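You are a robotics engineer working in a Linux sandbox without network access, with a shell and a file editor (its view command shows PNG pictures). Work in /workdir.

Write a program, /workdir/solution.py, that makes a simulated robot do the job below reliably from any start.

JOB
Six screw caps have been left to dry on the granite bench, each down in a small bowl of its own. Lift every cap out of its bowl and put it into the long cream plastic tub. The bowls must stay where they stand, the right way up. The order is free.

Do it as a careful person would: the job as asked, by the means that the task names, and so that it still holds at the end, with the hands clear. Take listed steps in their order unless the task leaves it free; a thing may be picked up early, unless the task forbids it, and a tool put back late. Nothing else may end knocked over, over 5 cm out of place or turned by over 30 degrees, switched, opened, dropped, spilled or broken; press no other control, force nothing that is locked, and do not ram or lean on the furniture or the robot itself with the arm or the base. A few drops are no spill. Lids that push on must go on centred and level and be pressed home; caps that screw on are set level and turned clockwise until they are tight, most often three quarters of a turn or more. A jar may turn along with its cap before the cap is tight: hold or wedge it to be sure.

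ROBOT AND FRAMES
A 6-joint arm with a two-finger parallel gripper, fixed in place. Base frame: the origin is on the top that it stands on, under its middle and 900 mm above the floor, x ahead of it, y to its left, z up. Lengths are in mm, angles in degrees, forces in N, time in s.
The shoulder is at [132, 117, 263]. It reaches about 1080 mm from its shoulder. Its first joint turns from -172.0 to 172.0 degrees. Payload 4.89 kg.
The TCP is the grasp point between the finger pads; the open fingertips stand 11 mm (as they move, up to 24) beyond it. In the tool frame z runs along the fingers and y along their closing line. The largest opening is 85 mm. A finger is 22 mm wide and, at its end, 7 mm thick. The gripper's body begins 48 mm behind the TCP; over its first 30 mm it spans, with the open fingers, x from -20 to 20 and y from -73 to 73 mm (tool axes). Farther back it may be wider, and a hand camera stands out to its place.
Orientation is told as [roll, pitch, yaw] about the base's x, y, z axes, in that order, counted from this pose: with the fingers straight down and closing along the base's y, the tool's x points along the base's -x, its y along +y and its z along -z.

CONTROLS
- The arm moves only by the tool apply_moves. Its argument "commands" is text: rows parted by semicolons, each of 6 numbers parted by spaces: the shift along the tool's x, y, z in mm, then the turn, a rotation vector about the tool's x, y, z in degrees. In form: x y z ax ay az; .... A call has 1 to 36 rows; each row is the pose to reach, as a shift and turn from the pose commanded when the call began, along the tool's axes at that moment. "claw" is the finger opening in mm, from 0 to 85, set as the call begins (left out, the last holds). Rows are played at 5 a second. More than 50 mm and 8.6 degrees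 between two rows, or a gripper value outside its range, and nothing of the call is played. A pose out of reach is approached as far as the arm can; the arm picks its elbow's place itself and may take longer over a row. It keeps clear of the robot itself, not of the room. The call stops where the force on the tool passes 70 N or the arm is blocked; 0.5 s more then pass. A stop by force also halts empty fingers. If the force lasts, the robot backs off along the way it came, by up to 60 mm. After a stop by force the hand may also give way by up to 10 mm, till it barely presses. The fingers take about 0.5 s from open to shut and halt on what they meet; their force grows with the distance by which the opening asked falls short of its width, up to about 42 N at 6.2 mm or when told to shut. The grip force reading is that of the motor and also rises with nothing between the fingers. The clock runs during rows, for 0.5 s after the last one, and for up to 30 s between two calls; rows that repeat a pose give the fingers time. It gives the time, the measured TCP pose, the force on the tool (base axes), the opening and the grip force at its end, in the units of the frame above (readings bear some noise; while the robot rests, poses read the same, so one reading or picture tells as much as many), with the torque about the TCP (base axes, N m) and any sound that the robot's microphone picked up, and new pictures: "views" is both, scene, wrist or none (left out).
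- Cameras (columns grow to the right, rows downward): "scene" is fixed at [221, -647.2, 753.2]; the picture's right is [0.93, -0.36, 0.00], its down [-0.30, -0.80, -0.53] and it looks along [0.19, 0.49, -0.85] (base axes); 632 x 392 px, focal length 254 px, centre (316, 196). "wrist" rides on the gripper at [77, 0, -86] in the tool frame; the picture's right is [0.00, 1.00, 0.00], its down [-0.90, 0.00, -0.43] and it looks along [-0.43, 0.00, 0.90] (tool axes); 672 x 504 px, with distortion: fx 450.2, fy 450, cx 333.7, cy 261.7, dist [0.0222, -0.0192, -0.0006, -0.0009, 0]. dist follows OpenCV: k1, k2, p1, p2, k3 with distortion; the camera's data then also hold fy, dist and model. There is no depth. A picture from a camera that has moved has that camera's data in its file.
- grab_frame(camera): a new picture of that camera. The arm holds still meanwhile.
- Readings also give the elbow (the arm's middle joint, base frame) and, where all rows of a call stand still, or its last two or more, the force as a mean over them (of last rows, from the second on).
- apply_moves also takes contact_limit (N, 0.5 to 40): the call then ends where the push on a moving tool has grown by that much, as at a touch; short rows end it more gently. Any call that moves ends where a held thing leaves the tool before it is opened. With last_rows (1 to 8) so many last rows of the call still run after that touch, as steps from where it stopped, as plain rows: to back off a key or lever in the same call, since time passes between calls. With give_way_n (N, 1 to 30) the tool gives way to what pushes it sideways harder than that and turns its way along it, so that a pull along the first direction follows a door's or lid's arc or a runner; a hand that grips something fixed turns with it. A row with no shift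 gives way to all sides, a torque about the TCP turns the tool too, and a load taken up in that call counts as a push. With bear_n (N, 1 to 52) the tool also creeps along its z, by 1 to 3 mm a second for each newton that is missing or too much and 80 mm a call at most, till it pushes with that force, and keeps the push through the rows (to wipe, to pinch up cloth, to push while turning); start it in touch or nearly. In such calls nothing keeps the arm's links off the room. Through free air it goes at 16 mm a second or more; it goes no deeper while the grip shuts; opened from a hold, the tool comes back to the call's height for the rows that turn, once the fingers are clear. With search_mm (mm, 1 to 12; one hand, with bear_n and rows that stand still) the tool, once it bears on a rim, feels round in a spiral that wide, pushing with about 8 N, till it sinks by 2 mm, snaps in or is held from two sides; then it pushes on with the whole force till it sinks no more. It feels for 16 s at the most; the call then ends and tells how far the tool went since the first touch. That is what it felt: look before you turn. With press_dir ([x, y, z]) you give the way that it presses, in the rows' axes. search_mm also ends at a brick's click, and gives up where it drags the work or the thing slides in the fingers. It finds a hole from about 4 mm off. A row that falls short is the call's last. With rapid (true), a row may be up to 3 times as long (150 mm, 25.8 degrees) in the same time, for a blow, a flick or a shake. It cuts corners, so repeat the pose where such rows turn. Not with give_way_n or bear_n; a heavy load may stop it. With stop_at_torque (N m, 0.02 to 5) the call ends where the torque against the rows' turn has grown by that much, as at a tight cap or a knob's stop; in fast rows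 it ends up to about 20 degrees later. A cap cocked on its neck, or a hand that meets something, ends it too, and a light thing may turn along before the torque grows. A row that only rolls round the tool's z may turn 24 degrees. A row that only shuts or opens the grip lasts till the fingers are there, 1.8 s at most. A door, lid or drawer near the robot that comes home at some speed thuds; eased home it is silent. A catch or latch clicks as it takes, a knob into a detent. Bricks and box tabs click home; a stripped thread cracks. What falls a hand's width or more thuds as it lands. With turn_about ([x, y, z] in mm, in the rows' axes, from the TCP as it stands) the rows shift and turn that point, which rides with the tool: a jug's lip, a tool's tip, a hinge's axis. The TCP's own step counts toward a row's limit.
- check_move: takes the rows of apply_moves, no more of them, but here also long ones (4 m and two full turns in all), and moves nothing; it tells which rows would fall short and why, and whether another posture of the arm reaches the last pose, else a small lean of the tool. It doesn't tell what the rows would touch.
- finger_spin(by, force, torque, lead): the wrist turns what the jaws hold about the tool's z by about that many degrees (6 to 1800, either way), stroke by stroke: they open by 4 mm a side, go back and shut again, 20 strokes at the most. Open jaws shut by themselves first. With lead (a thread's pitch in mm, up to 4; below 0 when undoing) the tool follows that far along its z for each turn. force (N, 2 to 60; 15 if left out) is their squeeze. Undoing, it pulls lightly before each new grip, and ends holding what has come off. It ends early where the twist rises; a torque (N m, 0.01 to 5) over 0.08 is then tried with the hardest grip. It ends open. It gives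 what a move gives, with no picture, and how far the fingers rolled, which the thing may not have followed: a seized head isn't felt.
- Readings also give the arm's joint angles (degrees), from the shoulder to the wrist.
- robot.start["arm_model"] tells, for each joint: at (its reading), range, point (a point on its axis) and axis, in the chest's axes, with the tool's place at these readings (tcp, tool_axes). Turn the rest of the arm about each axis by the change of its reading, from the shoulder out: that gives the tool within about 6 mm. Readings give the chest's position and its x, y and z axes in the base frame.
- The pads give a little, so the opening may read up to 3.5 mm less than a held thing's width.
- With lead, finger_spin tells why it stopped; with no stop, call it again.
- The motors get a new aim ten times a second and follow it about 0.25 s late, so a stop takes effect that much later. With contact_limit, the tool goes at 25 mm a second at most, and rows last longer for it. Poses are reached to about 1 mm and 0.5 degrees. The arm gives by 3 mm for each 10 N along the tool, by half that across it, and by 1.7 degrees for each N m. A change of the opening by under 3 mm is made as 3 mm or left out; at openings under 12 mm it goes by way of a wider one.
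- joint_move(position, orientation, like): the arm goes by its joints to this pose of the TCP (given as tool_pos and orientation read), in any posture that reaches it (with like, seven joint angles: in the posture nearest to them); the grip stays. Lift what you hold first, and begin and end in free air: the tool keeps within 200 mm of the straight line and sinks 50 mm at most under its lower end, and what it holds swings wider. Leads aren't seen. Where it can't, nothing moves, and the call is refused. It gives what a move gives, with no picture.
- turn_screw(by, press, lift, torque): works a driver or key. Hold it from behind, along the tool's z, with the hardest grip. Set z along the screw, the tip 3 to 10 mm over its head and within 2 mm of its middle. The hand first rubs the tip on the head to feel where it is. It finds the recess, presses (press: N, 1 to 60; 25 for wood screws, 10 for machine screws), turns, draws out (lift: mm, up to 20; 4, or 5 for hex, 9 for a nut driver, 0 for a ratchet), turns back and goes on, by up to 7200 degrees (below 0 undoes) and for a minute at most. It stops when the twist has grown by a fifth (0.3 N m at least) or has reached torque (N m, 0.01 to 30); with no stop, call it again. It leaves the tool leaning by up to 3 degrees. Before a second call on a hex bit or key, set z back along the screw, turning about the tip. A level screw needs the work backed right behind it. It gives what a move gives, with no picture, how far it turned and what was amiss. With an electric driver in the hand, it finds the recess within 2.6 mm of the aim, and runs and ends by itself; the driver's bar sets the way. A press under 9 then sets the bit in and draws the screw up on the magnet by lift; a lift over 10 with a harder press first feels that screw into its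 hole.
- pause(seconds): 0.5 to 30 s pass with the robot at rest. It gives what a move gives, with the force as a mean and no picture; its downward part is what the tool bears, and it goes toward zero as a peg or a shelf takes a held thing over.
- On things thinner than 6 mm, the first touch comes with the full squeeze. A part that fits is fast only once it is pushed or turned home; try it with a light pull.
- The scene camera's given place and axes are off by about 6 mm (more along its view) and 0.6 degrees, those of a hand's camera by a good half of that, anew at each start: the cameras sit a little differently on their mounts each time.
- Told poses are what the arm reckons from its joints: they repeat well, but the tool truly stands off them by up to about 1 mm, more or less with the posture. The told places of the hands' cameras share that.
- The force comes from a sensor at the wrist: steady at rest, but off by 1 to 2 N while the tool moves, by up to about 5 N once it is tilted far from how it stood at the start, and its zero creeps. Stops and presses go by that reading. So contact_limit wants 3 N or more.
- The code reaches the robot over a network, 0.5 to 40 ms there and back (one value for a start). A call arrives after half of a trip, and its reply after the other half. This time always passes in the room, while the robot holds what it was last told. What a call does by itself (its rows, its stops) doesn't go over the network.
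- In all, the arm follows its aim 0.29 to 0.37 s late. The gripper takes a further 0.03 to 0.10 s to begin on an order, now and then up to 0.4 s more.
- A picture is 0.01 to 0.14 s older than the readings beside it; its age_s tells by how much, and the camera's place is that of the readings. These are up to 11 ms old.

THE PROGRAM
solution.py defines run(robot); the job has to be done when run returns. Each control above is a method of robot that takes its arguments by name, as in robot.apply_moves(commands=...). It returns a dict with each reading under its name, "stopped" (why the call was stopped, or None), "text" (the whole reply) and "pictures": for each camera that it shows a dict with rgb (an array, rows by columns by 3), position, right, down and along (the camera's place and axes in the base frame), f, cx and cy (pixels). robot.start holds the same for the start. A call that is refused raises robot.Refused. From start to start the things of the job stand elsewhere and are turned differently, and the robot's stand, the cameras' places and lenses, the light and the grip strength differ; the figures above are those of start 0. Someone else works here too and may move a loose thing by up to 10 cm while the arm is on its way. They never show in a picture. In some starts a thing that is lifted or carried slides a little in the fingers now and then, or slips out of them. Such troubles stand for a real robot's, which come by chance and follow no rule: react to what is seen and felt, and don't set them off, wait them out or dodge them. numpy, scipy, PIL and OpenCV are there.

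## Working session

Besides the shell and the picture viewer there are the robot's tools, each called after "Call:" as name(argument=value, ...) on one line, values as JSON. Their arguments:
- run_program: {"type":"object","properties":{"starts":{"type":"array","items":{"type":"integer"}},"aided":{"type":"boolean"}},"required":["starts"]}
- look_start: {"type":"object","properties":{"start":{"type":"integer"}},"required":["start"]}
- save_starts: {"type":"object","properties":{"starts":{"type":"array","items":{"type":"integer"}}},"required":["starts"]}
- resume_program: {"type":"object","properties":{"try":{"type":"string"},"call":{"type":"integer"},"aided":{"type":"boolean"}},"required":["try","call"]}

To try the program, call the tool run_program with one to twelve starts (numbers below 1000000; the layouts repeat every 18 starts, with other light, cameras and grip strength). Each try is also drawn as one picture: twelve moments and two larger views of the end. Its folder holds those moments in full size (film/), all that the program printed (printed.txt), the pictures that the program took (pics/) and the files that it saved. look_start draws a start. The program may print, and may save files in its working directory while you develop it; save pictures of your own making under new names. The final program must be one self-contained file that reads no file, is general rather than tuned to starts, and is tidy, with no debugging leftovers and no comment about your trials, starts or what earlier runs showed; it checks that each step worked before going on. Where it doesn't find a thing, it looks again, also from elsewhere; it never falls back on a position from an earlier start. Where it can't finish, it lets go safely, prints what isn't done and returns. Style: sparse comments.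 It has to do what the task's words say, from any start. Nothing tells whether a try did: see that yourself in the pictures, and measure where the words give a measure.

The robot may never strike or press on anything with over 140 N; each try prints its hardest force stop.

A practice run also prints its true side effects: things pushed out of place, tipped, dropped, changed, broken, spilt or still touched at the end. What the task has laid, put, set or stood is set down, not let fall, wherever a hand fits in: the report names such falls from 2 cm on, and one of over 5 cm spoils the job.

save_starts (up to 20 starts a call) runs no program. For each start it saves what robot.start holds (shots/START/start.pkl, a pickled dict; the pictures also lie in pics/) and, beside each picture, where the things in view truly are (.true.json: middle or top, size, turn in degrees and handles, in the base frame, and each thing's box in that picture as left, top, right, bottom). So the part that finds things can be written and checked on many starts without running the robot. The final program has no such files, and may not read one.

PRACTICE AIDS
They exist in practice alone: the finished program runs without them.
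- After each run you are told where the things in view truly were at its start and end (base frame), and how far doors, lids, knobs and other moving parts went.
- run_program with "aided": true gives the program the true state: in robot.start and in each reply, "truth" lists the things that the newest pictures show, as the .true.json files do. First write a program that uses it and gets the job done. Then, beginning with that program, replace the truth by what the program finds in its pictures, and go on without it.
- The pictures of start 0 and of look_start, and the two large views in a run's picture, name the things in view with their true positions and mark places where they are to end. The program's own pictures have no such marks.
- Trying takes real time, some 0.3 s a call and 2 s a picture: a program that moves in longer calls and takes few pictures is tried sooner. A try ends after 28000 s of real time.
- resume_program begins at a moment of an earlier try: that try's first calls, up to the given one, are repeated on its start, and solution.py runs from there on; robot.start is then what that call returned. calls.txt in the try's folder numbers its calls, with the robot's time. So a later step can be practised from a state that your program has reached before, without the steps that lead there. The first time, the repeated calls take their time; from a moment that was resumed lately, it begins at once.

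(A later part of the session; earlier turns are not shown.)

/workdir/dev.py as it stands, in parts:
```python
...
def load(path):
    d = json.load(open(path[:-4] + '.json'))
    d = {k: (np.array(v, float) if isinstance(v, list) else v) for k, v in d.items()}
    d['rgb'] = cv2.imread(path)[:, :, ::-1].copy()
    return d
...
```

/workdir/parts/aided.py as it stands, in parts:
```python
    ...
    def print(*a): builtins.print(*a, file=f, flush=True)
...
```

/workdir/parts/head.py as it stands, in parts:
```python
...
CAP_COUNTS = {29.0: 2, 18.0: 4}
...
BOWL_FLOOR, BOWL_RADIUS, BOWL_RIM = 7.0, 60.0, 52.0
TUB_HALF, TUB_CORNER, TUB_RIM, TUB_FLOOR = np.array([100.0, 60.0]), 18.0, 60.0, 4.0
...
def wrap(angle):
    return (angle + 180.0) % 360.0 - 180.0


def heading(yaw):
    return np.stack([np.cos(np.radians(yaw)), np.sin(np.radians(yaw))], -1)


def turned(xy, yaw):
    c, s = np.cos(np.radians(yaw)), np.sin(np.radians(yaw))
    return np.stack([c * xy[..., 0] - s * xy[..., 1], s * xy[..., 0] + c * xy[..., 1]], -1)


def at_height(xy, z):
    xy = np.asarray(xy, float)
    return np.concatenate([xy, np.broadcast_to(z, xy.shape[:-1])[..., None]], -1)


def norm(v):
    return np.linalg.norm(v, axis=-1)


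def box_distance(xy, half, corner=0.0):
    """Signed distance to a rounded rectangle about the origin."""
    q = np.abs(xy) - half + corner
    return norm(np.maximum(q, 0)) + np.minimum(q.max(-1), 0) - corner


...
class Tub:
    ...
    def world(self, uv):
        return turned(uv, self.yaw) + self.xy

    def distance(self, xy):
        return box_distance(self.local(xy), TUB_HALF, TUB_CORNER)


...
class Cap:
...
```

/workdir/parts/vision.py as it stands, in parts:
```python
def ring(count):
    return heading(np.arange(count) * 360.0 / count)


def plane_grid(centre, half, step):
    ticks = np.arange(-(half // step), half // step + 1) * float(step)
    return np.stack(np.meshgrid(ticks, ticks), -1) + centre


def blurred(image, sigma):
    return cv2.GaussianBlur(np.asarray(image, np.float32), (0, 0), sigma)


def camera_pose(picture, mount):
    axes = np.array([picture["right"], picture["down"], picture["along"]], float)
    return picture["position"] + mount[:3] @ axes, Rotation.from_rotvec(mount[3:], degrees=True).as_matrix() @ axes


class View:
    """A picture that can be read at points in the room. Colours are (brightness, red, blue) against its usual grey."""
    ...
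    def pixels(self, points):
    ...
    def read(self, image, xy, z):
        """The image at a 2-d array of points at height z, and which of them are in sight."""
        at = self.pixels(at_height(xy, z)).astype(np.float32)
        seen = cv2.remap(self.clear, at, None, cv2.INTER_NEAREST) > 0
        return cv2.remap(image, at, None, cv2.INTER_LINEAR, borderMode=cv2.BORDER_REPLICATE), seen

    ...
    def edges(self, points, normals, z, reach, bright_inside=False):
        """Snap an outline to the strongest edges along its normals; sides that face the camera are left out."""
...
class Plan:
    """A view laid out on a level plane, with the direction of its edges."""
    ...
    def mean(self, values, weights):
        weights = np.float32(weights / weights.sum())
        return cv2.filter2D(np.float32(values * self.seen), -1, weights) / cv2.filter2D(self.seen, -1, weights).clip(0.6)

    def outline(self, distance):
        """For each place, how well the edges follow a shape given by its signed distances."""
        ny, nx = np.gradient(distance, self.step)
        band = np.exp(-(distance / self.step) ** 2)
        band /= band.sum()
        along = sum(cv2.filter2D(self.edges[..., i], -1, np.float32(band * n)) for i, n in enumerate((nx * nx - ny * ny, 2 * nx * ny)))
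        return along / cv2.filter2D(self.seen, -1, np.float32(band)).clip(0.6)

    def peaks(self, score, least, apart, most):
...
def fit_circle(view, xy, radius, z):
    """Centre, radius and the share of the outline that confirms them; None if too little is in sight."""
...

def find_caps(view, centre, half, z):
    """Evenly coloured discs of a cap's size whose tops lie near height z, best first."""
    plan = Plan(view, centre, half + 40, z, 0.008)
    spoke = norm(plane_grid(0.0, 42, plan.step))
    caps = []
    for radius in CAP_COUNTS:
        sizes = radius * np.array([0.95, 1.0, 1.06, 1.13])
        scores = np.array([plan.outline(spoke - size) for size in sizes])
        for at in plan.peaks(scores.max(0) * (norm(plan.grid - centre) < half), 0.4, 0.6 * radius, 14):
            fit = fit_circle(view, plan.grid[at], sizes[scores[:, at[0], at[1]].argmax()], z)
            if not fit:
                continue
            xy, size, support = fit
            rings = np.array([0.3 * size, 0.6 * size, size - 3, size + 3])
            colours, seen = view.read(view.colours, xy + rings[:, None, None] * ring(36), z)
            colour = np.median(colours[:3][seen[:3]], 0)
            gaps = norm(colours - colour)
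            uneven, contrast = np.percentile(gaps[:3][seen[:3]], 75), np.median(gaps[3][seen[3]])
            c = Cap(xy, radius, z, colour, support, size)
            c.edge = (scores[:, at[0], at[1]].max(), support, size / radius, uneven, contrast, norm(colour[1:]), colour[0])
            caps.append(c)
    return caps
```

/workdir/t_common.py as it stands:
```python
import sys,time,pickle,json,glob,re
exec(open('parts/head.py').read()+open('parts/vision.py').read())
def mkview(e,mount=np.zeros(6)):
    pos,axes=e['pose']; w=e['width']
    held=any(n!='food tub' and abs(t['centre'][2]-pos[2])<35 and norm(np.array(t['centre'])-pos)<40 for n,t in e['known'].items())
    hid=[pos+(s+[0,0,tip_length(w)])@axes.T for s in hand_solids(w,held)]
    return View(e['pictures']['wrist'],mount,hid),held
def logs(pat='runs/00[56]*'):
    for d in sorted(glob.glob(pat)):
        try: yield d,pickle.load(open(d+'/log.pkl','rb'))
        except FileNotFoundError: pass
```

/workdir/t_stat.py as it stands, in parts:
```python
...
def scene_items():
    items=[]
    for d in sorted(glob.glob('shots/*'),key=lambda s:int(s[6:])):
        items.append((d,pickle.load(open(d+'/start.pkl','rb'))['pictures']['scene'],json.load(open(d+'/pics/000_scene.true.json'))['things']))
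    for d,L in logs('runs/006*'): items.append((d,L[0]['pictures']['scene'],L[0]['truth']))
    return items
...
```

View /workdir/v/miss.png

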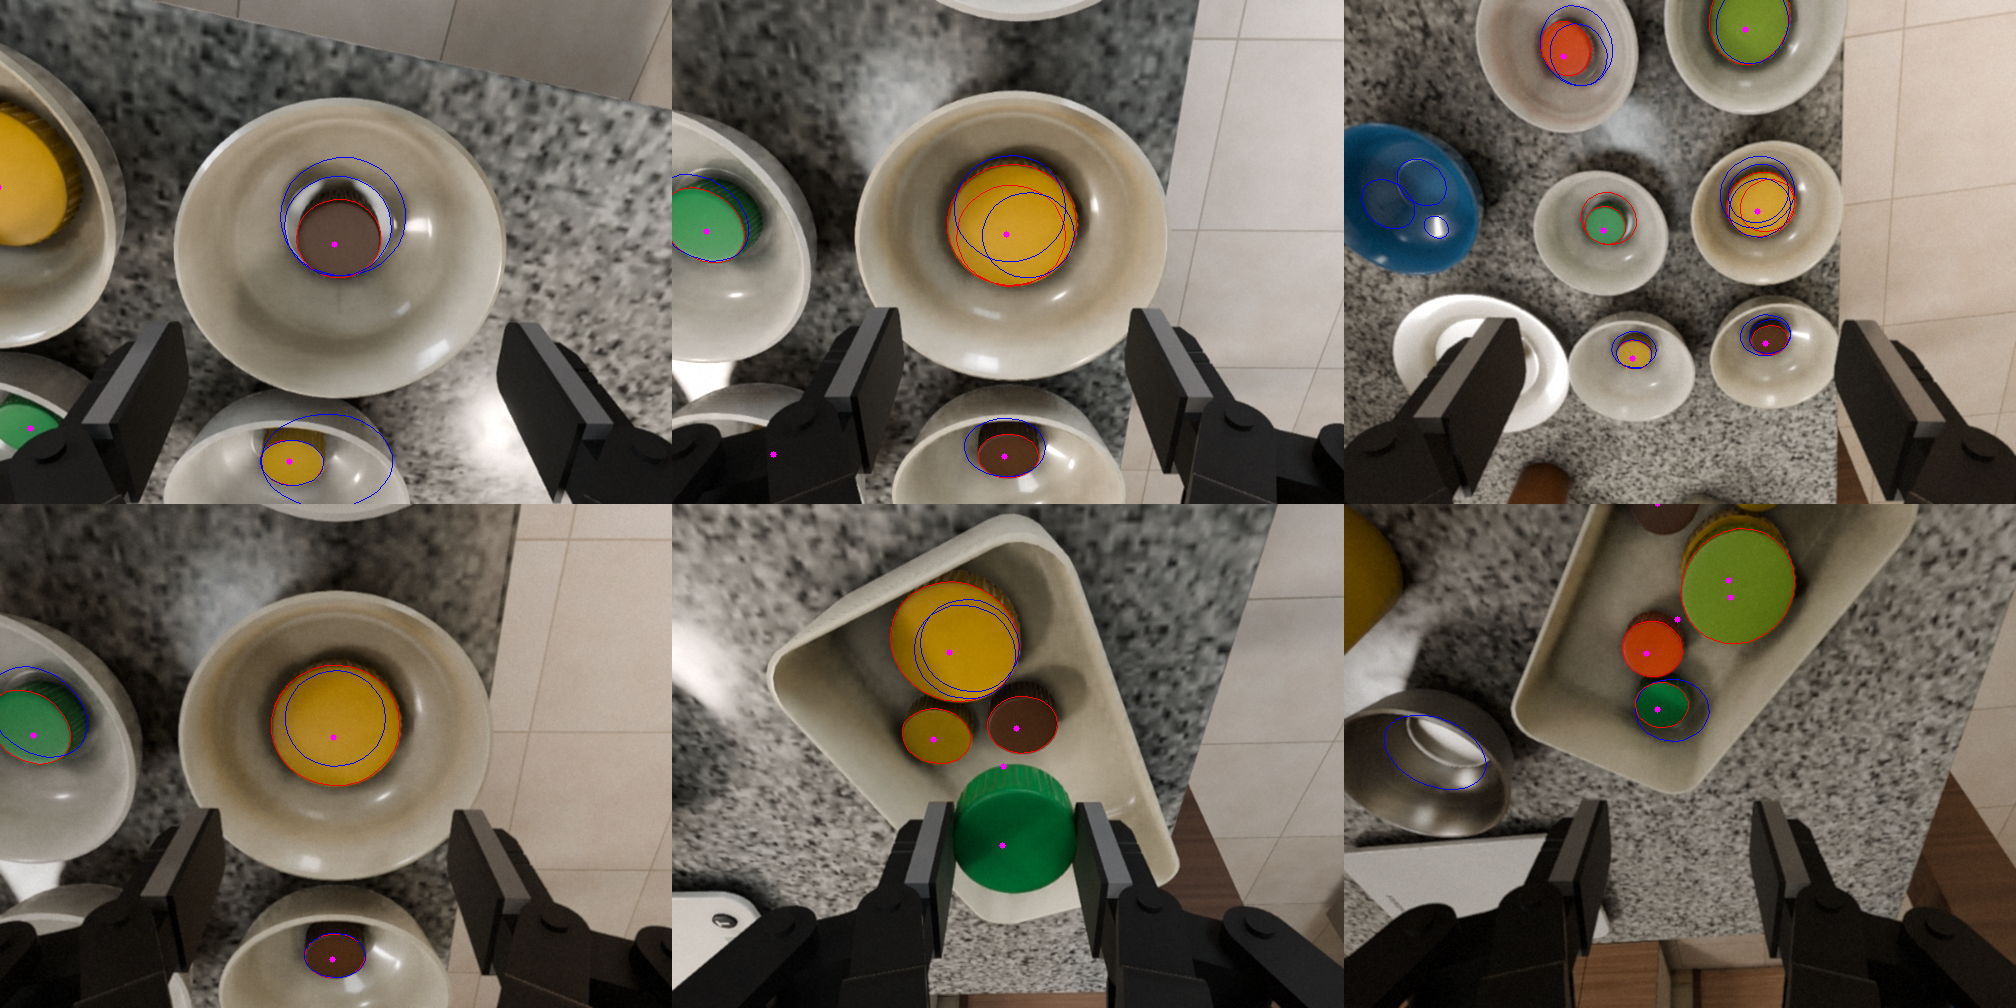

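```bash
cd /workdir && python3 - <<'E'
s=open('parts/vision.py').read()
s=s[:s.index('def find_caps')]
s+='''def find_caps(view, centre, half, z):
    """Coloured discs of a cap's size whose tops lie near height z, best first."""
    plan = Plan(view, centre, half + 40, z, 0.008)
    spoke = norm(plane_grid(0.0, 42, plan.step))
    found = []
    for radius in CAP_COUNTS:
        sizes = radius * np.array([0.93, 0.99, 1.05, 1.12])
        scores = np.array([plan.outline(spoke - size) for size in sizes])
        for at in plan.peaks(scores.max(0) * (norm(plan.grid - centre) < half), 0.55, 0.6 * radius, 14):
            fit = fit_circle(view, plan.grid[at], sizes[scores[:, at[0], at[1]].argmax()], z)
            if not fit or fit[2] < 0.6 or not 0.88 < fit[1] / radius < 1.25:
                continue
            xy, size, support = fit
            colours, seen = view.read(view.colours, xy + np.array([0.3, 0.5, 0.7, 1.2])[:, None, None] * size * ring(36), z)
            colour = np.median(colours[:3][seen[:3]], 0)
            gaps = norm(colours - colour)
            if np.median(gaps[3]) > 0.1 + 1.5 * np.median(gaps[:3][seen[:3]]):
                found.append(Cap(xy, radius, z, colour, support * scores[:, at[0], at[1]].max(), size))
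    caps = []
    for cap in sorted(found, key=lambda c: -c.score):
        if not any(norm(cap.xy - c.xy) < max(cap.radius, c.radius) and
                   (cap.score < 0.75 or norm(cap.xy - c.xy) < 5 or norm(cap.colour - c.colour) < 0.2) for c in caps):
            caps.append(cap)
    return caps


def find_bowls(view, centre, half):
    """Centres of small pale bowls."""
    plan = Plan(view, centre, half + 60, BOWL_RIM - 2, 0.006)
    spoke = norm(plane_grid(0.0, 70, plan.step))
    pale = plan.mean((norm(plan.colours[..., 1:]) < 0.3) & (plan.colours[..., 0] > -0.25), (spoke > 40) & (spoke < 52))
    score = np.max([plan.outline(spoke - radius) for radius in (54, 56.5, 59, 61)], 0)
    return [plan.grid[at] for at in plan.peaks(score * (pale > 0.5) * (norm(plan.grid - centre) < half), 0.62, 80, 12)]


def find_tubs(view, centre, half):
    """Likely poses of the tub with their scores, best first."""
    plan = Plan(view, centre, half + 120, TUB_RIM, 0.006)
    patch = plane_grid(0.0, 130, plan.step)
    dull = cv2.erode(plan.colours[..., 0], np.ones((3, 3))) < -0.12
    pale = (norm(plan.colours[..., 1:]) < 0.16) & ~dull
    yaws, scores = np.arange(0, 180, 4.0), []
    for yaw in yaws:
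        d = box_distance(turned(patch, -yaw), TUB_HALF - 1, TUB_CORNER)
        scores.append(plan.outline(d) + 0.3 * (plan.mean(pale, (d < 0) & (d > -15)) - 1))
    scores = np.array(scores)
    best = scores.max(0) * (norm(plan.grid - centre) < half)
    return [(Tub(plan.grid[at], yaws[scores[:, at[0], at[1]].argmax()]), best[at]) for at in plan.peaks(best, 0.3, 60, 4)]


def fit_tub(view, tub):
    """The tub's pose fitted to its rim, or None if the rim isn't there."""
    core = TUB_HALF - TUB_CORNER
    outer = ring(160) * (TUB_HALF + 15)
    normals = outer - outer.clip(-core, core)
    normals /= norm(normals)[:, None]
    points = outer.clip(-core, core) + TUB_CORNER * normals
    for reach in (7, 4, 3):
        edge, usable = view.edges(tub.world(points), turned(normals, tub.yaw), TUB_RIM, reach, True)
        if len(edge) < 40:
            return None
        fit = least_squares(lambda v: Tub(v[:2], v[2]).distance(edge), [*tub.xy, tub.yaw], loss="cauchy", f_scale=0.1 * reach + 0.5)
        tub = Tub(fit.x[:2], fit.x[2])
    good = np.abs(fit.fun) < 1.3
    held_both_ways = (np.abs(normals[usable][good]) > 0.7).sum(0).min()
    return tub, good.mean(), held_both_ways


def fit_mount(sightings):
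    """Shift and turn of the hand camera that make its views of each cap agree; sightings are lists of (view, cap)."""
    def residuals(mount):
        parts = [mount / np.repeat([10.0, 1.2], 3)]
        for seen in sightings:
            places = []
            for view, cap in seen:
                origin, axes = camera_pose(view.picture, mount)
                ray = (at_height(cap.xy, cap.top) - view.origin) @ view.axes.T @ axes
                places.append((origin + ray * (cap.top - origin[2]) / ray[2])[:2])
            parts.append((places - np.median(places, 0)).ravel())
        return np.concatenate(parts)

    return least_squares(residuals, np.zeros(6), loss="soft_l1", f_scale=0.5, diff_step=None, x_scale=np.repeat([3, 0.4], 3)).x
'''
s=s.replace("places - np.median(places, 0)","places - np.mean(places, 0)").replace(" diff_step=None,","")
open('parts/vision.py','w').write(s)
E
cat > t_cal.py <<'E'
from t_common import *
np.set_printoptions(precision=1,suppress=True,linewidth=200)
def calib(L,idx=(1,4,5,6)):
    v,_=mkview(L[1]); bowls=find_bowls(v,L[1]['pose'][0][:2],330)
    caps=[c for c in find_caps(v,L[1]['pose'][0][:2],330,22.5) if any(norm(c.xy-b)<20 for b in bowls)]
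    S=[[(v,c)] for c in caps]
    for i in idx[1:]:
        w,_=mkview(L[i])
        for c in find_caps(w,L[i]['pose'][0][:2],250,22.5):
            for s in S:
                if norm(s[0][1].xy-c.xy)<20 and c.radius==s[0][1].radius and c.score>0.8: s.append((w,c))
    return fit_mount(S),len(bowls),caps,S
if __name__=='__main__':
  M={}
  for d,L in logs():
    m,nb,caps,S=calib(L); M[d]=m
    E={0:[],1:[]}; sz=[]
    for k,mm in enumerate((np.zeros(6),m)):
      for i,e in enumerate(L):
        if i<7 or 'wrist' not in e['pictures'] or e['pose'][0][2]>125: continue
        v,held=mkview(e,mm); pos,axes=e['pose']
        t=[t for n,t in e['known'].items() if 'tub' not in n and norm(t['centre'][:2]-pos[:2])<5 and 21<t['foot_top_z'][1]<24]
        if held or not t: continue
        c=find_caps(v,pos[:2],40,22.5)[0]; E[k].append((at_height(c.xy-t[0]['centre'][:2],0)@axes)[:2])
        if k: sz.append((c.radius,c.seen_radius))
    sz=np.array(sz)
    print(d[9:],nb,len(caps),sum(map(len,S)),m,'raw',np.mean(E[0],0),'cal',np.mean(E[1],0),'max',np.abs(E[1]).max(0),'size',[ (round(sz[sz[:,0]==r,1].min(),1),round(sz[sz[:,0]==r,1].max(),1)) for r in (18,29)])
  pickle.dump(M,open('v/mounts.pkl','wb'))
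E
python3 t_cal.py | sed 's/np.float64//g'
```

```text
start2 7 6 12 [ 2.8 -0.5  1.5  0.1 -0.1 -0.1] raw [-0.4 -4. ] cal [-0.2 -0.7] max [0.7 0.9] size [((17.7), (17.8)), ((28.4), (28.6))]
start3 7 6 12 [-3.2  4.1 -2.1  0.2 -0.3  0. ] raw [5.6 2.5] cal [0.5 0.3] max [1.1 0.5] size [((17.6), (17.8)), ((28.3), (28.5))]
start5 7 6 12 [-1.6  2.5 -0.8  0.1 -0.1 -0.2] raw [3.2 2.1] cal [0.2 0.7] max [0.7 1. ] size [((17.6), (17.8)), ((28.3), (28.5))]
start8 7 6 12 [-4.1 -0.2 -1.3  0.4 -0.4 -0. ] raw [1.5 2.4] cal [ 0.4 -0.2] max [1.3 0.4] size [((17.6), (17.9)), ((28.5), (28.7))]
start22 7 6 12 [-0.7  2.4 -0.3 -0.2 -0.3 -0.3] raw [2.3 0.8] cal [0.3 1. ] max [1.4 1.5] size [((17.7), (17.9)), ((28.5), (28.7))]
start24 7 6 12 [ 2.1  2.2 -5.2 -0.3 -0.  -0.3] raw [-0.  -1.5] cal [-1.3  0.7] max [1.9 1.6] size [((17.8), (18.0)), ((28.6), (28.8))]
start27 8 6 12 [ 1.3  0.6 -7.3  0.3  0.1  0.1] raw [ 1.2 -1.2] cal [-0.7 -0.2] max [1.2 0.7] size [((17.7), (17.8)), ((28.4), (28.6))]
start30 7 6 12 [-1.5 -1.2 -3.2  0.1 -0.5 -0.3] raw [-0.4  0.3] cal [0.6 0.3] max [1.2 0.5] size [((17.6), (17.9)), ((28.4), (28.6))]
start33 7 6 12 [-0.2  5.2 -1.6  0.3  0.4  0.3] raw [6.5 1.1] cal [-0.4 -0.3] max [1.2 0.9] size [((17.5), (17.7)), ((28.3), (28.4))]
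start35 7 6 12 [ 1.3  0.1 -6.8  0.2 -0.2  0. ] raw [ 0.8 -1.9] cal [0.1 0. ] max [0.6 0.6] size [((17.7), (17.8)), ((28.4), (28.6))]
```

```bash
cd /workdir && cat > t_scene.py <<'E'
from t_stat import *
out=[]
for d,p,T in scene_items():
    v=View(p); C=np.array([400.,0])
    tt=[t for t in T if 'tub' in t['name']][0]; txy=np.array(tt['centre'][:2])
    G=[g for g in find_tubs(v,C,900)]
    k=[i for i,(t,s) in enumerate(G) if norm(t.xy-txy)<40]
    tc=np.array([t['centre'][:2] for t in T if t['name'].endswith((' cap',' lid')) and 'size' in t])
    B=np.array(find_bowls(v,C,800)); D=norm(B[:,None]-B); grp=B[D[(D<220).sum(1).argmax()]<220]
    good=sum(norm(tc-b).min()<25 for b in B)
    out.append('%s r%s %.2f/%.2f b%d/%d e%d'%(d[-3:].strip('/s'),k,G[k[0]][1] if k else 0,max([s for i,(t,s) in enumerate(G) if i not in k],default=0),good,len(B),norm(grp.mean(0)-tc.mean(0))))
print(' | '.join(out))
E
python3 t_scene.py &
cat > t_tub.py <<'E'
from t_common import *
np.set_printoptions(precision=2,suppress=True,linewidth=200)
M=pickle.load(open('v/mounts.pkl','rb')); rows=[]
for d,L in logs():
    for i,e in enumerate(L):
        if 'wrist' not in e['pictures'] or i==0: continue
        pos=e['pose'][0]; tub=Tub(np.array(e['known']['food tub']['centre'][:2]),e['known']['food tub']['yaw'])
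        if not (i==3 or i==len(L)-1 or (i>6 and (i-7)%6==3)): continue
        v,held=mkview(e,M[d]); t0=time.time(); G=find_tubs(v,tub.xy+[40,-30],160); dt=time.time()-t0
        f=fit_tub(v,G[0][0]) if G else None
        rows.append([d[9:],i,int(pos[2]),G[0][1] if G else 0,G[1][1] if len(G)>1 else 0,norm(G[0][0].xy-tub.xy) if G else 999]+([norm(f[0].xy-tub.xy),abs(wrap(2*(f[0].yaw-tub.yaw)))/2,f[1],f[2]] if f else [99,99,0,0])+[dt])
A=np.array([r[3:] for r in rows],float); print(len(A)); print(np.percentile(A,[0,5,50,95,100],axis=0))
for r in rows:
    if r[6]>2.5 or r[7]>1 or r[8]<0.75 or r[9]<8 or r[3]<.6: print(r[:3],np.array(r[3:]))
E
python3 t_tub.py > v/tub.txt; wait; cat v/tub.txt
```

```text
0 r[0] 0.66/0.54 b6/9 e39 | 1 r[0] 0.80/0.59 b6/8 e34 | 2 r[1] 0.59/0.63 b6/7 e14 | 3 r[0] 0.83/0.55 b6/7 e30 | 4 r[0] 0.75/0.40 b6/7 e44 | 5 r[0] 0.74/0.69 b6/7 e47 | 6 r[0] 0.74/0.46 b6/7 e44 | 7 r[0] 0.83/0.46 b6/7 e37 | 8 r[0] 0.82/0.39 b6/8 e40 | 9 r[0] 0.83/0.53 b6/7 e26 | 10 r[0] 0.81/0.55 b6/6 e5 | 11 r[0] 0.67/0.57 b6/7 e1 | 12 r[0] 0.70/0.57 b6/7 e33 | 13 r[0] 0.86/0.59 b6/9 e38 | 14 r[0] 0.78/0.51 b6/8 e42 | 15 r[0] 0.76/0.49 b6/7 e53 | 16 r[0] 0.72/0.43 b6/8 e42 | 17 r[0] 0.76/0.51 b6/9 e35 | 100 r[0] 0.83/0.47 b6/8 e44 | 101 r[0] 0.63/0.55 b6/7 e45 | 102 r[0] 0.82/0.55 b6/7 e46 | 103 r[0] 0.81/0.56 b6/8 e35 | 104 r[0] 0.77/0.52 b6/8 e43 | 105 r[0] 0.78/0.50 b6/8 e28 | 106 r[0] 0.83/0.57 b6/7 e46 | 107 r[0] 0.78/0.49 b6/8 e41 | 108 r[0] 0.79/0.39 b6/8 e34 | 109 r[0] 0.69/0.61 b6/8 e55 | 110 r[0] 0.73/0.63 b6/9 e29 | 111 r[0] 0.73/0.55 b6/6 e20 | 112 r[0] 0.77/0.41 b6/7 e31 | 113 r[0] 0.70/0.56 b6/6 e9 | 114 r[0] 0.80/0.53 b6/7 e42 | 115 r[0] 0.78/0.53 b6/9 e48 | 116 r[0] 0.80/0.41 b6/8 e32 | 117 r[0] 0.86/0.57 b6/6 e12 | t22 r[0] 0.78/0.43 b6/7 e40 | t24 r[0]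 0.73/0.49 b6/8 e33 | t27 r[0] 0.85/0.61 b6/8 e35 | t30 r[0] 0.77/0.52 b6/8 e40 | t33 r[0] 0.71/0.53 b6/9 e30 | t35 r[0] 0.73/0.54 b6/7 e7
80
[[ 0.43  0.    0.5   0.15  0.    0.92  0.    1.41]
 [ 0.51  0.    0.5   0.35  0.03  0.96  1.    1.47]
 [ 0.74  0.35  1.8   0.98  0.16  0.99 19.    1.57]
 [ 0.84  0.48  5.11  1.75  0.44  1.   56.    1.64]
 [ 0.86  0.61  9.3   2.05  0.48  1.   64.    1.74]]
['start2', 28, 139] [ 0.6   0.    1.8   1.12  0.03  0.98 14.    1.64]
['start3', 10, 140] [0.6  0.36 3.61 0.91 0.38 1.   1.   1.55]
['start3', 34, 139] [0.56 0.33 3.61 1.18 0.47 1.   1.   1.54]
['start8', 28, 139] [ 0.58  0.31  5.    0.62  0.3   1.   18.    1.57]
['start24', 22, 149] [0.71 0.   2.5  1.67 0.03 0.97 6.   1.64]
['start27', 22, 149] [0.57 0.44 7.21 1.42 0.08 1.   1.   1.5 ]
['start27', 28, 149] [0.56 0.43 7.21 1.37 0.   1.   1.   1.58]
['start30', 10, 149] [0.53 0.42 9.3  1.59 0.16 1.   0.   1.47]
['start30', 16, 149] [0.57 0.44 1.   0.9  0.16 1.   9.   1.44]
['start30', 22, 148] [0.47 0.38 8.14 1.84 0.11 1.   0.   1.43]
['start30', 28, 150] [0.55 0.44 1.   1.32 0.11 1.   6.   1.53]
['start30', 34, 149] [0.54 0.43 1.   0.8  0.12 1.   8.   1.6 ]
['start30', 40, 149] [0.53 0.43 1.   0.83 0.09 1.   6.   1.54]
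['start33', 10, 149] [0.51 0.   1.8  1.08 0.25 0.97 9.   1.58]
['start33', 16, 149] [0.43 0.39 1.8  1.18 0.26 0.97 4.   1.66]
['start33', 22, 150] [0.51 0.34 1.8  0.98 0.23 0.96 9.   1.59]
['start33', 28, 149] [0.43 0.39 1.   1.48 0.38 0.97 4.   1.55]
['start33', 34, 150] [0.51 0.33 1.8  1.07 0.3  0.97 9.   1.55]
['start33', 40, 149] [0.5  0.31 1.8  1.23 0.3  0.97 9.   1.56]
['start35', 16, 149] [ 0.56  0.    1.8   0.61  0.05  0.99 16.    1.52]
['start35', 22, 149] [ 0.56  0.35  1.8   0.35  0.04  1.   17.    1.47]
```

```bash
cd /workdir && python3 - <<'E'
import pickle,numpy as np
np.set_printoptions(precision=2,suppress=True,linewidth=200)
R=pickle.load(open('v/caps.pkl','rb'))
T=[r for r in R if r['kind']=='T' and r['f'] and r['f'][0]>.8 and r['f'][1]>.8]
for n in sorted({r['n'] for r in T}):
    c=np.array([r['col'] for r in T if r['n']==n]); h=np.degrees(np.arctan2(-c[:,2],c[:,1]))%360
    q=[0,3,50,97,100]
    print(n[:10],len(c),'hue',np.percentile(h,q).round(),'chroma',np.percentile(np.hypot(c[:,1],c[:,2]),q),'light',np.percentile(c[:,0],q))
E
cat runs/006_start33/calls.txt | head -30; python3 - <<'E'
import pickle
s=pickle.load(open('/workdir/shots/0/start.pkl','rb')); print(s.keys()); print(s['arm_model'])
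E
```

```text
fabric sof 123 hue [18. 26. 40. 48. 49.] chroma [0.11 0.26 0.46 0.6  0.62] light [-0.48 -0.47 -0.37 -0.22 -0.03]
honey bott 76 hue [149. 150. 158. 164. 165.] chroma [0.66 0.67 1.34 2.29 2.47] light [-0.44 -0.41 -0.22 -0.14 -0.12]
peanut but 124 hue [ 50.  70.  80. 107. 108.] chroma [0.27 0.54 1.14 2.38 2.5 ] light [-0.21 -0.17 -0.06  0.02  0.13]
soy sauce  149 hue [63. 74. 80. 84. 84.] chroma [0.17 0.55 1.16 2.16 2.34] light [-0.28 -0.25 -0.11 -0.01  0.06]
strawberry 82 hue [ 50. 101. 106. 113. 115.] chroma [0.26 0.41 0.8  1.31 1.38] light [-0.21 -0.19 -0.09 -0.01  0.03]
sweetener  50 hue [16. 20. 28. 58. 58.] chroma [0.65 0.71 0.94 1.96 2.  ] light [-0.38 -0.28 -0.1  -0.03 -0.02]
1 1.9 s apply_moves
2 4.7 s apply_moves
3 4.7 s grab_frame
4 4.8 s grab_frame
5 8.8 s apply_moves
6 8.8 s grab_frame
7 12.1 s apply_moves
8 12.1 s grab_frame
9 15.5 s apply_moves
10 15.6 s grab_frame
11 19.0 s apply_moves
12 19.0 s grab_frame
13 24.0 s apply_moves
14 24.0 s grab_frame
15 25.6 s apply_moves
16 25.6 s grab_frame
17 27.4 s apply_moves
18 30.9 s apply_moves
19 33.0 s apply_moves
20 35.0 s apply_moves
21 35.0 s grab_frame
22 38.3 s apply_moves
23 38.3 s grab_frame
24 42.2 s apply_moves
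25 42.3 s grab_frame
26 45.5 s apply_moves
27 51.1 s apply_moves
28 52.6 s apply_moves
29 54.9 s apply_moves
30 54.9 s grab_frame
dict_keys(['stopped', 'text', 'time_s', 'tool_pos', 'orientation', 'force', 'wrist_torque', 'gripper_width', 'grip_force', 'joint angles', 'elbow', 'chest position', 'chest axes', 'pictures', 'arm_model'])
{'at': [-31.68, 2.77, 0.0, 100.56, 103.38, 89.95, -31.71], 'range': [[-170.0, 170.0], [-95.0, 112.0], [0.0, 0.0], [2.0, 164.0], [-66.0, 273.0], [-170.0, 170.0], [-175.0, 175.0]], 'point': [[60.0, 0.0, 0.0], [132.5, 117.4, 0.0], [132.5, 117.4, 0.0], [81.1, -4.8, 424.5], [405.7, -205.2, 334.2], [472.4, -97.1, 334.2], [557.7, -149.6, 234.3]], 'axis': [[0.0, 0.0, 1.0], [0.5252, 0.851, 0.0], [0.0, 0.0, 0.0], [0.5252, 0.851, 0.0], [-0.5252, -0.851, 0.0], [-0.851, 0.5252, -0.001], [0.0013, 0.0002, -1.0]], 'slides': [False, False, False, False, False, False, False], 'tcp': [557.9, -149.6, 92.2], 'tool_axes': [[-1.0, -0.0006, -0.0013], [-0.0006, 1.0, 0.0002], [0.0013, 0.0002, -1.0]]}
```

```bash
cd /workdir && python3 - <<'E'
s=open('parts/vision.py').read()
a=s.index('def find_tubs'); b=s.index('def fit_mount')
s=s[:a]+'''def find_tubs(view, centre, half):
    """Likely poses of the tub with their scores, best first: a rim with a pale inside and grey stone around it."""
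    plan = Plan(view, centre, half + 130, TUB_RIM, 0.006)
    patch = plane_grid(0.0, 150, plan.step)
    grey = norm(plan.colours[..., 1:]) < 0.16
    dull = cv2.erode(plan.colours[..., 0], np.ones((3, 3))) < -0.12
    yaws, scores = np.arange(0, 180, 4.0), []
    for yaw in yaws:
        d = box_distance(turned(patch, -yaw), TUB_HALF - 1, TUB_CORNER)
        scores.append(plan.outline(d) + 0.3 * (plan.mean(grey & ~dull, (d < 0) & (d > -15)) - 1))
    spoke = norm(patch)
    best = np.max(scores, 0) + 0.3 * (plan.mean(grey & dull, (spoke > 120) & (spoke < 150)).clip(max=0.5) - 0.5)
    peaks = plan.peaks(best * (norm(plan.grid - centre) < half), 0.3, 60, 4)
    return [(Tub(plan.grid[at], yaws[np.argmax([s[at] for s in scores])]), best[at]) for at in peaks]


def fit_tub(view, guess):
    """The tub's pose fitted to its rim, the share of the rim in sight that confirms it, and whether that fixes it both ways."""
    core = TUB_HALF - TUB_CORNER
    outer = ring(160) * (TUB_HALF + 15)
    normals = outer - outer.clip(-core, core)
    normals /= norm(normals)[:, None]
    points, tub = outer.clip(-core, core) + TUB_CORNER * normals, guess
    for reach in (7, 4, 3):
        edge, usable = view.edges(tub.world(points), turned(normals, tub.yaw), TUB_RIM, reach, True)
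        if len(edge) < 25:
            return guess, 0.0, False
        fit = least_squares(lambda v: np.r_[Tub(v[:2], v[2]).distance(edge), 0.2 * (v[:2] - guess.xy)],
                            [*tub.xy, tub.yaw], loss="cauchy", f_scale=0.1 * reach + 0.5)
        tub = Tub(fit.x[:2], fit.x[2])
    good = np.abs(fit.fun[:-2]) < 1.3
    return tub, good.mean(), (np.abs(normals[usable][good]) > 0.7).sum(0).min() >= 8


'''+s[b:]
open('parts/vision.py','w').write(s)
E
sed -i 's/find_tubs(v,C,900)/find_tubs(v,np.zeros(2),1200)/; s/ b%d\/%d e%d//; s/,good,len(B),norm(grp.mean(0)-tc.mean(0))))/))/' t_scene.py; python3 t_scene.py &
cat > t_tub2.py <<'E'
from t_common import *
np.set_printoptions(precision=2,suppress=True,linewidth=200)
M=pickle.load(open('v/mounts.pkl','rb')); rows=[]; rng=np.random.default_rng(0)
for d,L in logs():
    for i,e in enumerate(L):
        if not (i>6 and (i-7)%6==4): continue
        pos=e['pose'][0]; tub=Tub(np.array(e['known']['food tub']['centre'][:2]),e['known']['food tub']['yaw'])
        v,held=mkview(e,M[d]); f=fit_tub(v,tub); ok=0
        for k in range(10):
            g=Tub(tub.xy+rng.uniform(20,100)*heading(rng.uniform(0,360)),tub.yaw); h=fit_tub(v,g)
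            ok+=h[1]>0.7 and norm(h[0].xy-g.xy)<4 and abs(h[0].yaw-g.yaw)<2
        rows.append([norm(f[0].xy-tub.xy),abs(f[0].yaw-tub.yaw),f[1],f[2],ok])
A=np.array(rows,float); print(len(A)); print(np.percentile(A,[0,5,20,50,95,100],axis=0),A.mean(0))
E
python3 t_tub2.py > v/tub.txt; wait; cat v/tub.txt
```

```text
0 r[0] 0.55/0.52 | 1 r[0] 0.75/0.68 | 2 r[] 0.00/0.59 | 3 r[0] 0.74/0.55 | 4 r[0] 0.74/0.43 | 5 r[0] 0.65/0.60 | 6 r[0] 0.63/0.51 | 7 r[0] 0.75/0.45 | 8 r[0] 0.71/0.37 | 9 r[0] 0.73/0.58 | 10 r[0] 0.76/0.55 | 11 r[1] 0.54/0.57 | 12 r[0] 0.62/0.50 | 13 r[0] 0.80/0.58 | 14 r[0] 0.77/0.51 | 15 r[0] 0.74/0.47 | 16 r[0] 0.72/0.39 | 17 r[0] 0.74/0.61 | 100 r[0] 0.75/0.49 | 101 r[3] 0.52/0.54 | 102 r[0] 0.79/0.55 | 103 r[0] 0.74/0.56 | 104 r[0] 0.76/0.52 | 105 r[0] 0.78/0.50 | 106 r[0] 0.75/0.56 | 107 r[0] 0.79/0.62 | 108 r[0] 0.79/0.39 | 109 r[0] 0.61/0.38 | 110 r[0] 0.65/0.45 | 111 r[0] 0.67/0.54 | 112 r[0] 0.76/0.42 | 113 r[0] 0.63/0.56 | 114 r[0] 0.71/0.43 | 115 r[0] 0.69/0.46 | 116 r[0] 0.80/0.38 | 117 r[0] 0.78/0.57 | t22 r[0] 0.79/0.60 | t24 r[0] 0.71/0.42 | t27 r[0] 0.81/0.61 | t30 r[0] 0.76/0.52 | t33 r[0] 0.65/0.51 | t35 r[0] 0.68/0.53
60
[[0.   0.   0.   0.   0.  ]
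 [0.   0.   0.   0.   0.  ]
 [0.14 0.04 0.91 0.   0.  ]
 [0.91 0.26 0.98 1.   0.  ]
 [2.55 0.61 1.   1.   1.  ]
 [3.45 1.14 1.   1.   1.  ]] [0.98 0.26 0.8  0.65 0.12]
```

```bash
cd /workdir && cat > t_scene2.py <<'E'
from t_stat import *
ims=[]
for d,p,T in scene_items():
    if d not in ['shots/%d'%k for k in (0,1,2,5,11,101)]: continue
    v=View(p); im=np.ascontiguousarray(p['rgb'][:,:,::-1])
    for t,s in find_tubs(v,np.zeros(2),1200):
        px=v.pixels(at_height(t.world(np.array([[1,1],[1,-1],[-1,-1],[-1,1]])*TUB_HALF),60)).astype(np.int32)
        cv2.polylines(im,[px],True,(0,0,255)); cv2.putText(im,'%.2f'%s,tuple(px.mean(0).astype(int)),0,0.5,(255,0,0),2)
    ims.append(im)
cv2.imwrite('v/miss.png',np.vstack([np.hstack(ims[:3]),np.hstack(ims[3:])]))
E
python3 t_scene2.py
```

```text
(no output)
```

View /workdir/v/miss.png

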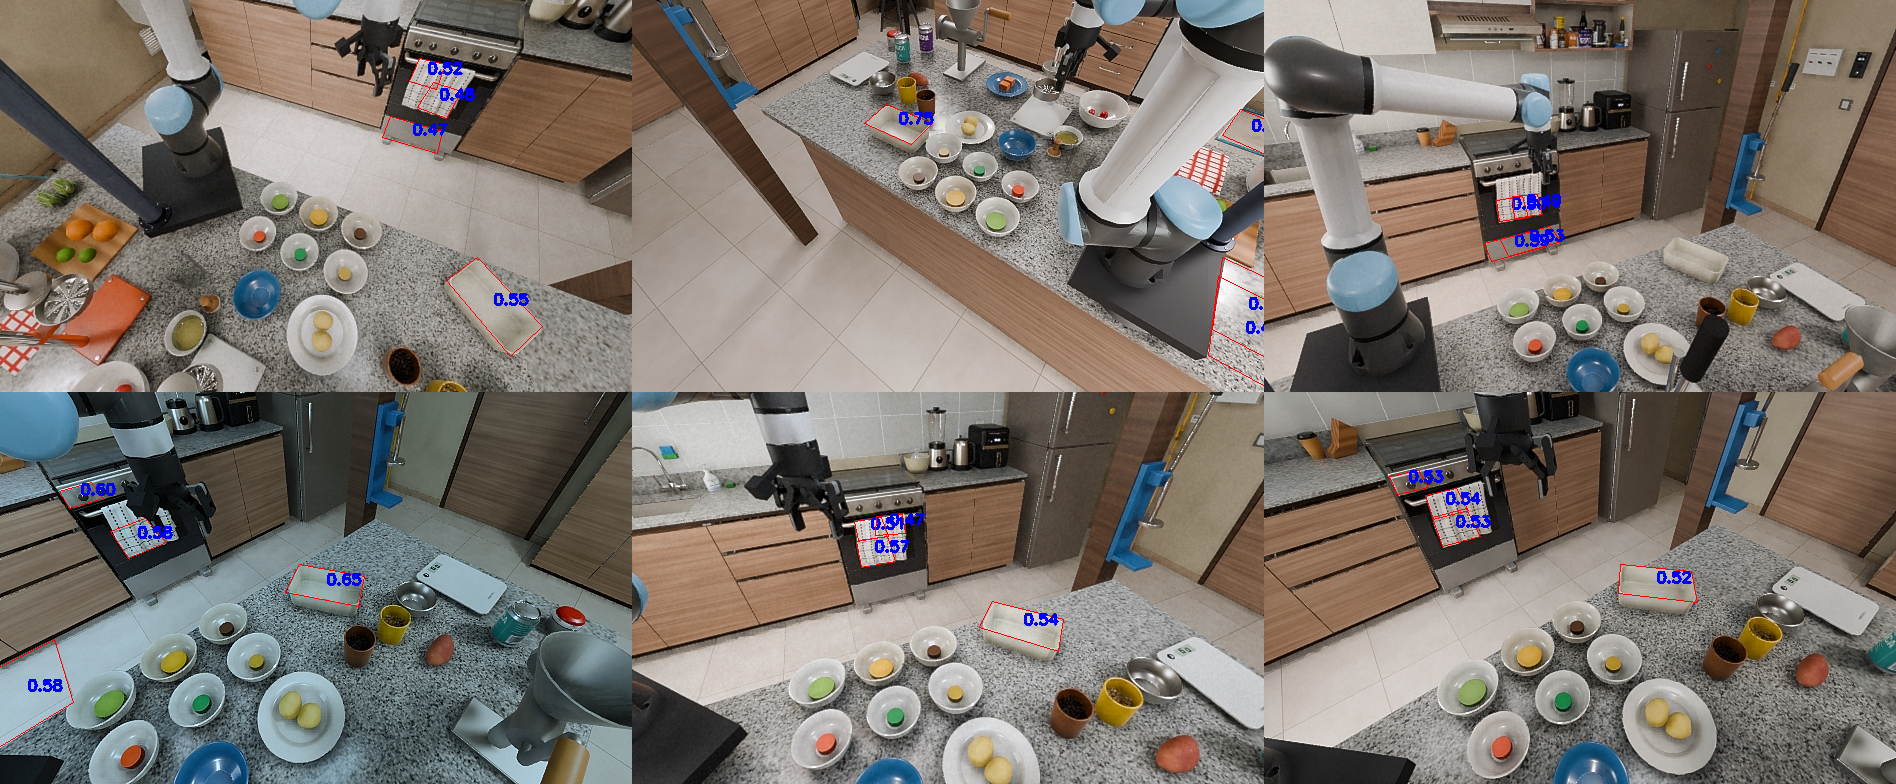

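```bash
cd /workdir && python3 - <<'E'
s=open('parts/vision.py').read()
a=s.index('def find_tubs'); b=s.index('def fit_tub')
s=s[:a]+'''def find_tubs(view, centre, half):
    """Likely poses of the tub with their scores, best first: a rim with a pale cream inside."""
    plan = Plan(view, centre, half + 120, TUB_RIM, 0.006)
    patch = plane_grid(0.0, 126, plan.step)
    light, red, blue = blurred(plan.colours, 1.0).transpose(2, 0, 1)
    pale = (np.hypot(red, blue) < 0.3) & (cv2.erode(plan.colours[..., 0], np.ones((3, 3))) > -0.2)
    cream = pale * np.interp(-red - blue, [0.0, 0.04], [0.3, 1.0]) * (red < 0.06)
    yaws, scores = np.arange(0, 180, 4.0), []
    for yaw in yaws:
        d = box_distance(turned(patch, -yaw), TUB_HALF - 1, TUB_CORNER)
        scores.append(plan.outline(d) + 0.4 * (plan.mean(cream, (d < 0) & (d > -20)) - 1))
    best = np.max(scores, 0)
    peaks = plan.peaks(best * (norm(plan.grid - centre) < half), 0.3, 60, 4)
    return [(Tub(plan.grid[at], yaws[np.argmax([s[at] for s in scores])]), best[at]) for at in peaks]


'''+s[b:]
open('parts/vision.py','w').write(s)
E
python3 t_scene.py &
sed -i 's/if not (i==3 or i==len(L)-1 or (i>6 and (i-7)%6==3)): continue/if not (i==3 or i==len(L)-1): continue/; s/r\[9\]<8/r[9]<1/' t_tub.py;  python3 t_tub.py > v/tub.txt; wait; cat v/tub.txt
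```

```text
0 r[0] 0.56/0.43 | 1 r[0] 0.78/0.58 | 2 r[0] 0.55/0.47 | 3 r[0] 0.80/0.42 | 4 r[0] 0.78/0.35 | 5 r[0] 0.70/0.45 | 6 r[0] 0.60/0.33 | 7 r[0] 0.74/0.30 | 8 r[0] 0.80/0.00 | 9 r[0] 0.83/0.37 | 10 r[0] 0.78/0.32 | 11 r[0] 0.55/0.32 | 12 r[0] 0.61/0.00 | 13 r[0] 0.83/0.32 | 14 r[0] 0.82/0.34 | 15 r[0] 0.76/0.35 | 16 r[0] 0.78/0.38 | 17 r[0] 0.81/0.41 | 100 r[0] 0.75/0.37 | 101 r[0] 0.59/0.37 | 102 r[0] 0.78/0.39 | 103 r[0] 0.85/0.43 | 104 r[0] 0.81/0.35 | 105 r[0] 0.79/0.33 | 106 r[0] 0.83/0.32 | 107 r[0] 0.83/0.44 | 108 r[0] 0.83/0.33 | 109 r[0] 0.65/0.46 | 110 r[0] 0.70/0.38 | 111 r[0] 0.73/0.39 | 112 r[0] 0.82/0.00 | 113 r[0] 0.61/0.33 | 114 r[0] 0.76/0.30 | 115 r[0] 0.80/0.44 | 116 r[0] 0.82/0.00 | 117 r[0] 0.85/0.33 | t22 r[0] 0.83/0.38 | t24 r[0] 0.79/0.37 | t27 r[0] 0.85/0.44 | t30 r[0] 0.76/0.35 | t33 r[0] 0.67/0.34 | t35 r[0] 0.71/0.32
20
[[0.67 0.   0.5  0.4  0.03 0.92 1.   1.25]
 [0.68 0.   0.5  0.42 0.05 0.95 1.   1.26]
 [0.75 0.   1.02 0.97 0.13 0.99 1.   1.36]
 [0.85 0.42 2.17 1.59 0.42 1.   1.   1.43]
 [0.85 0.43 2.5  1.62 0.43 1.   1.   1.44]]
```

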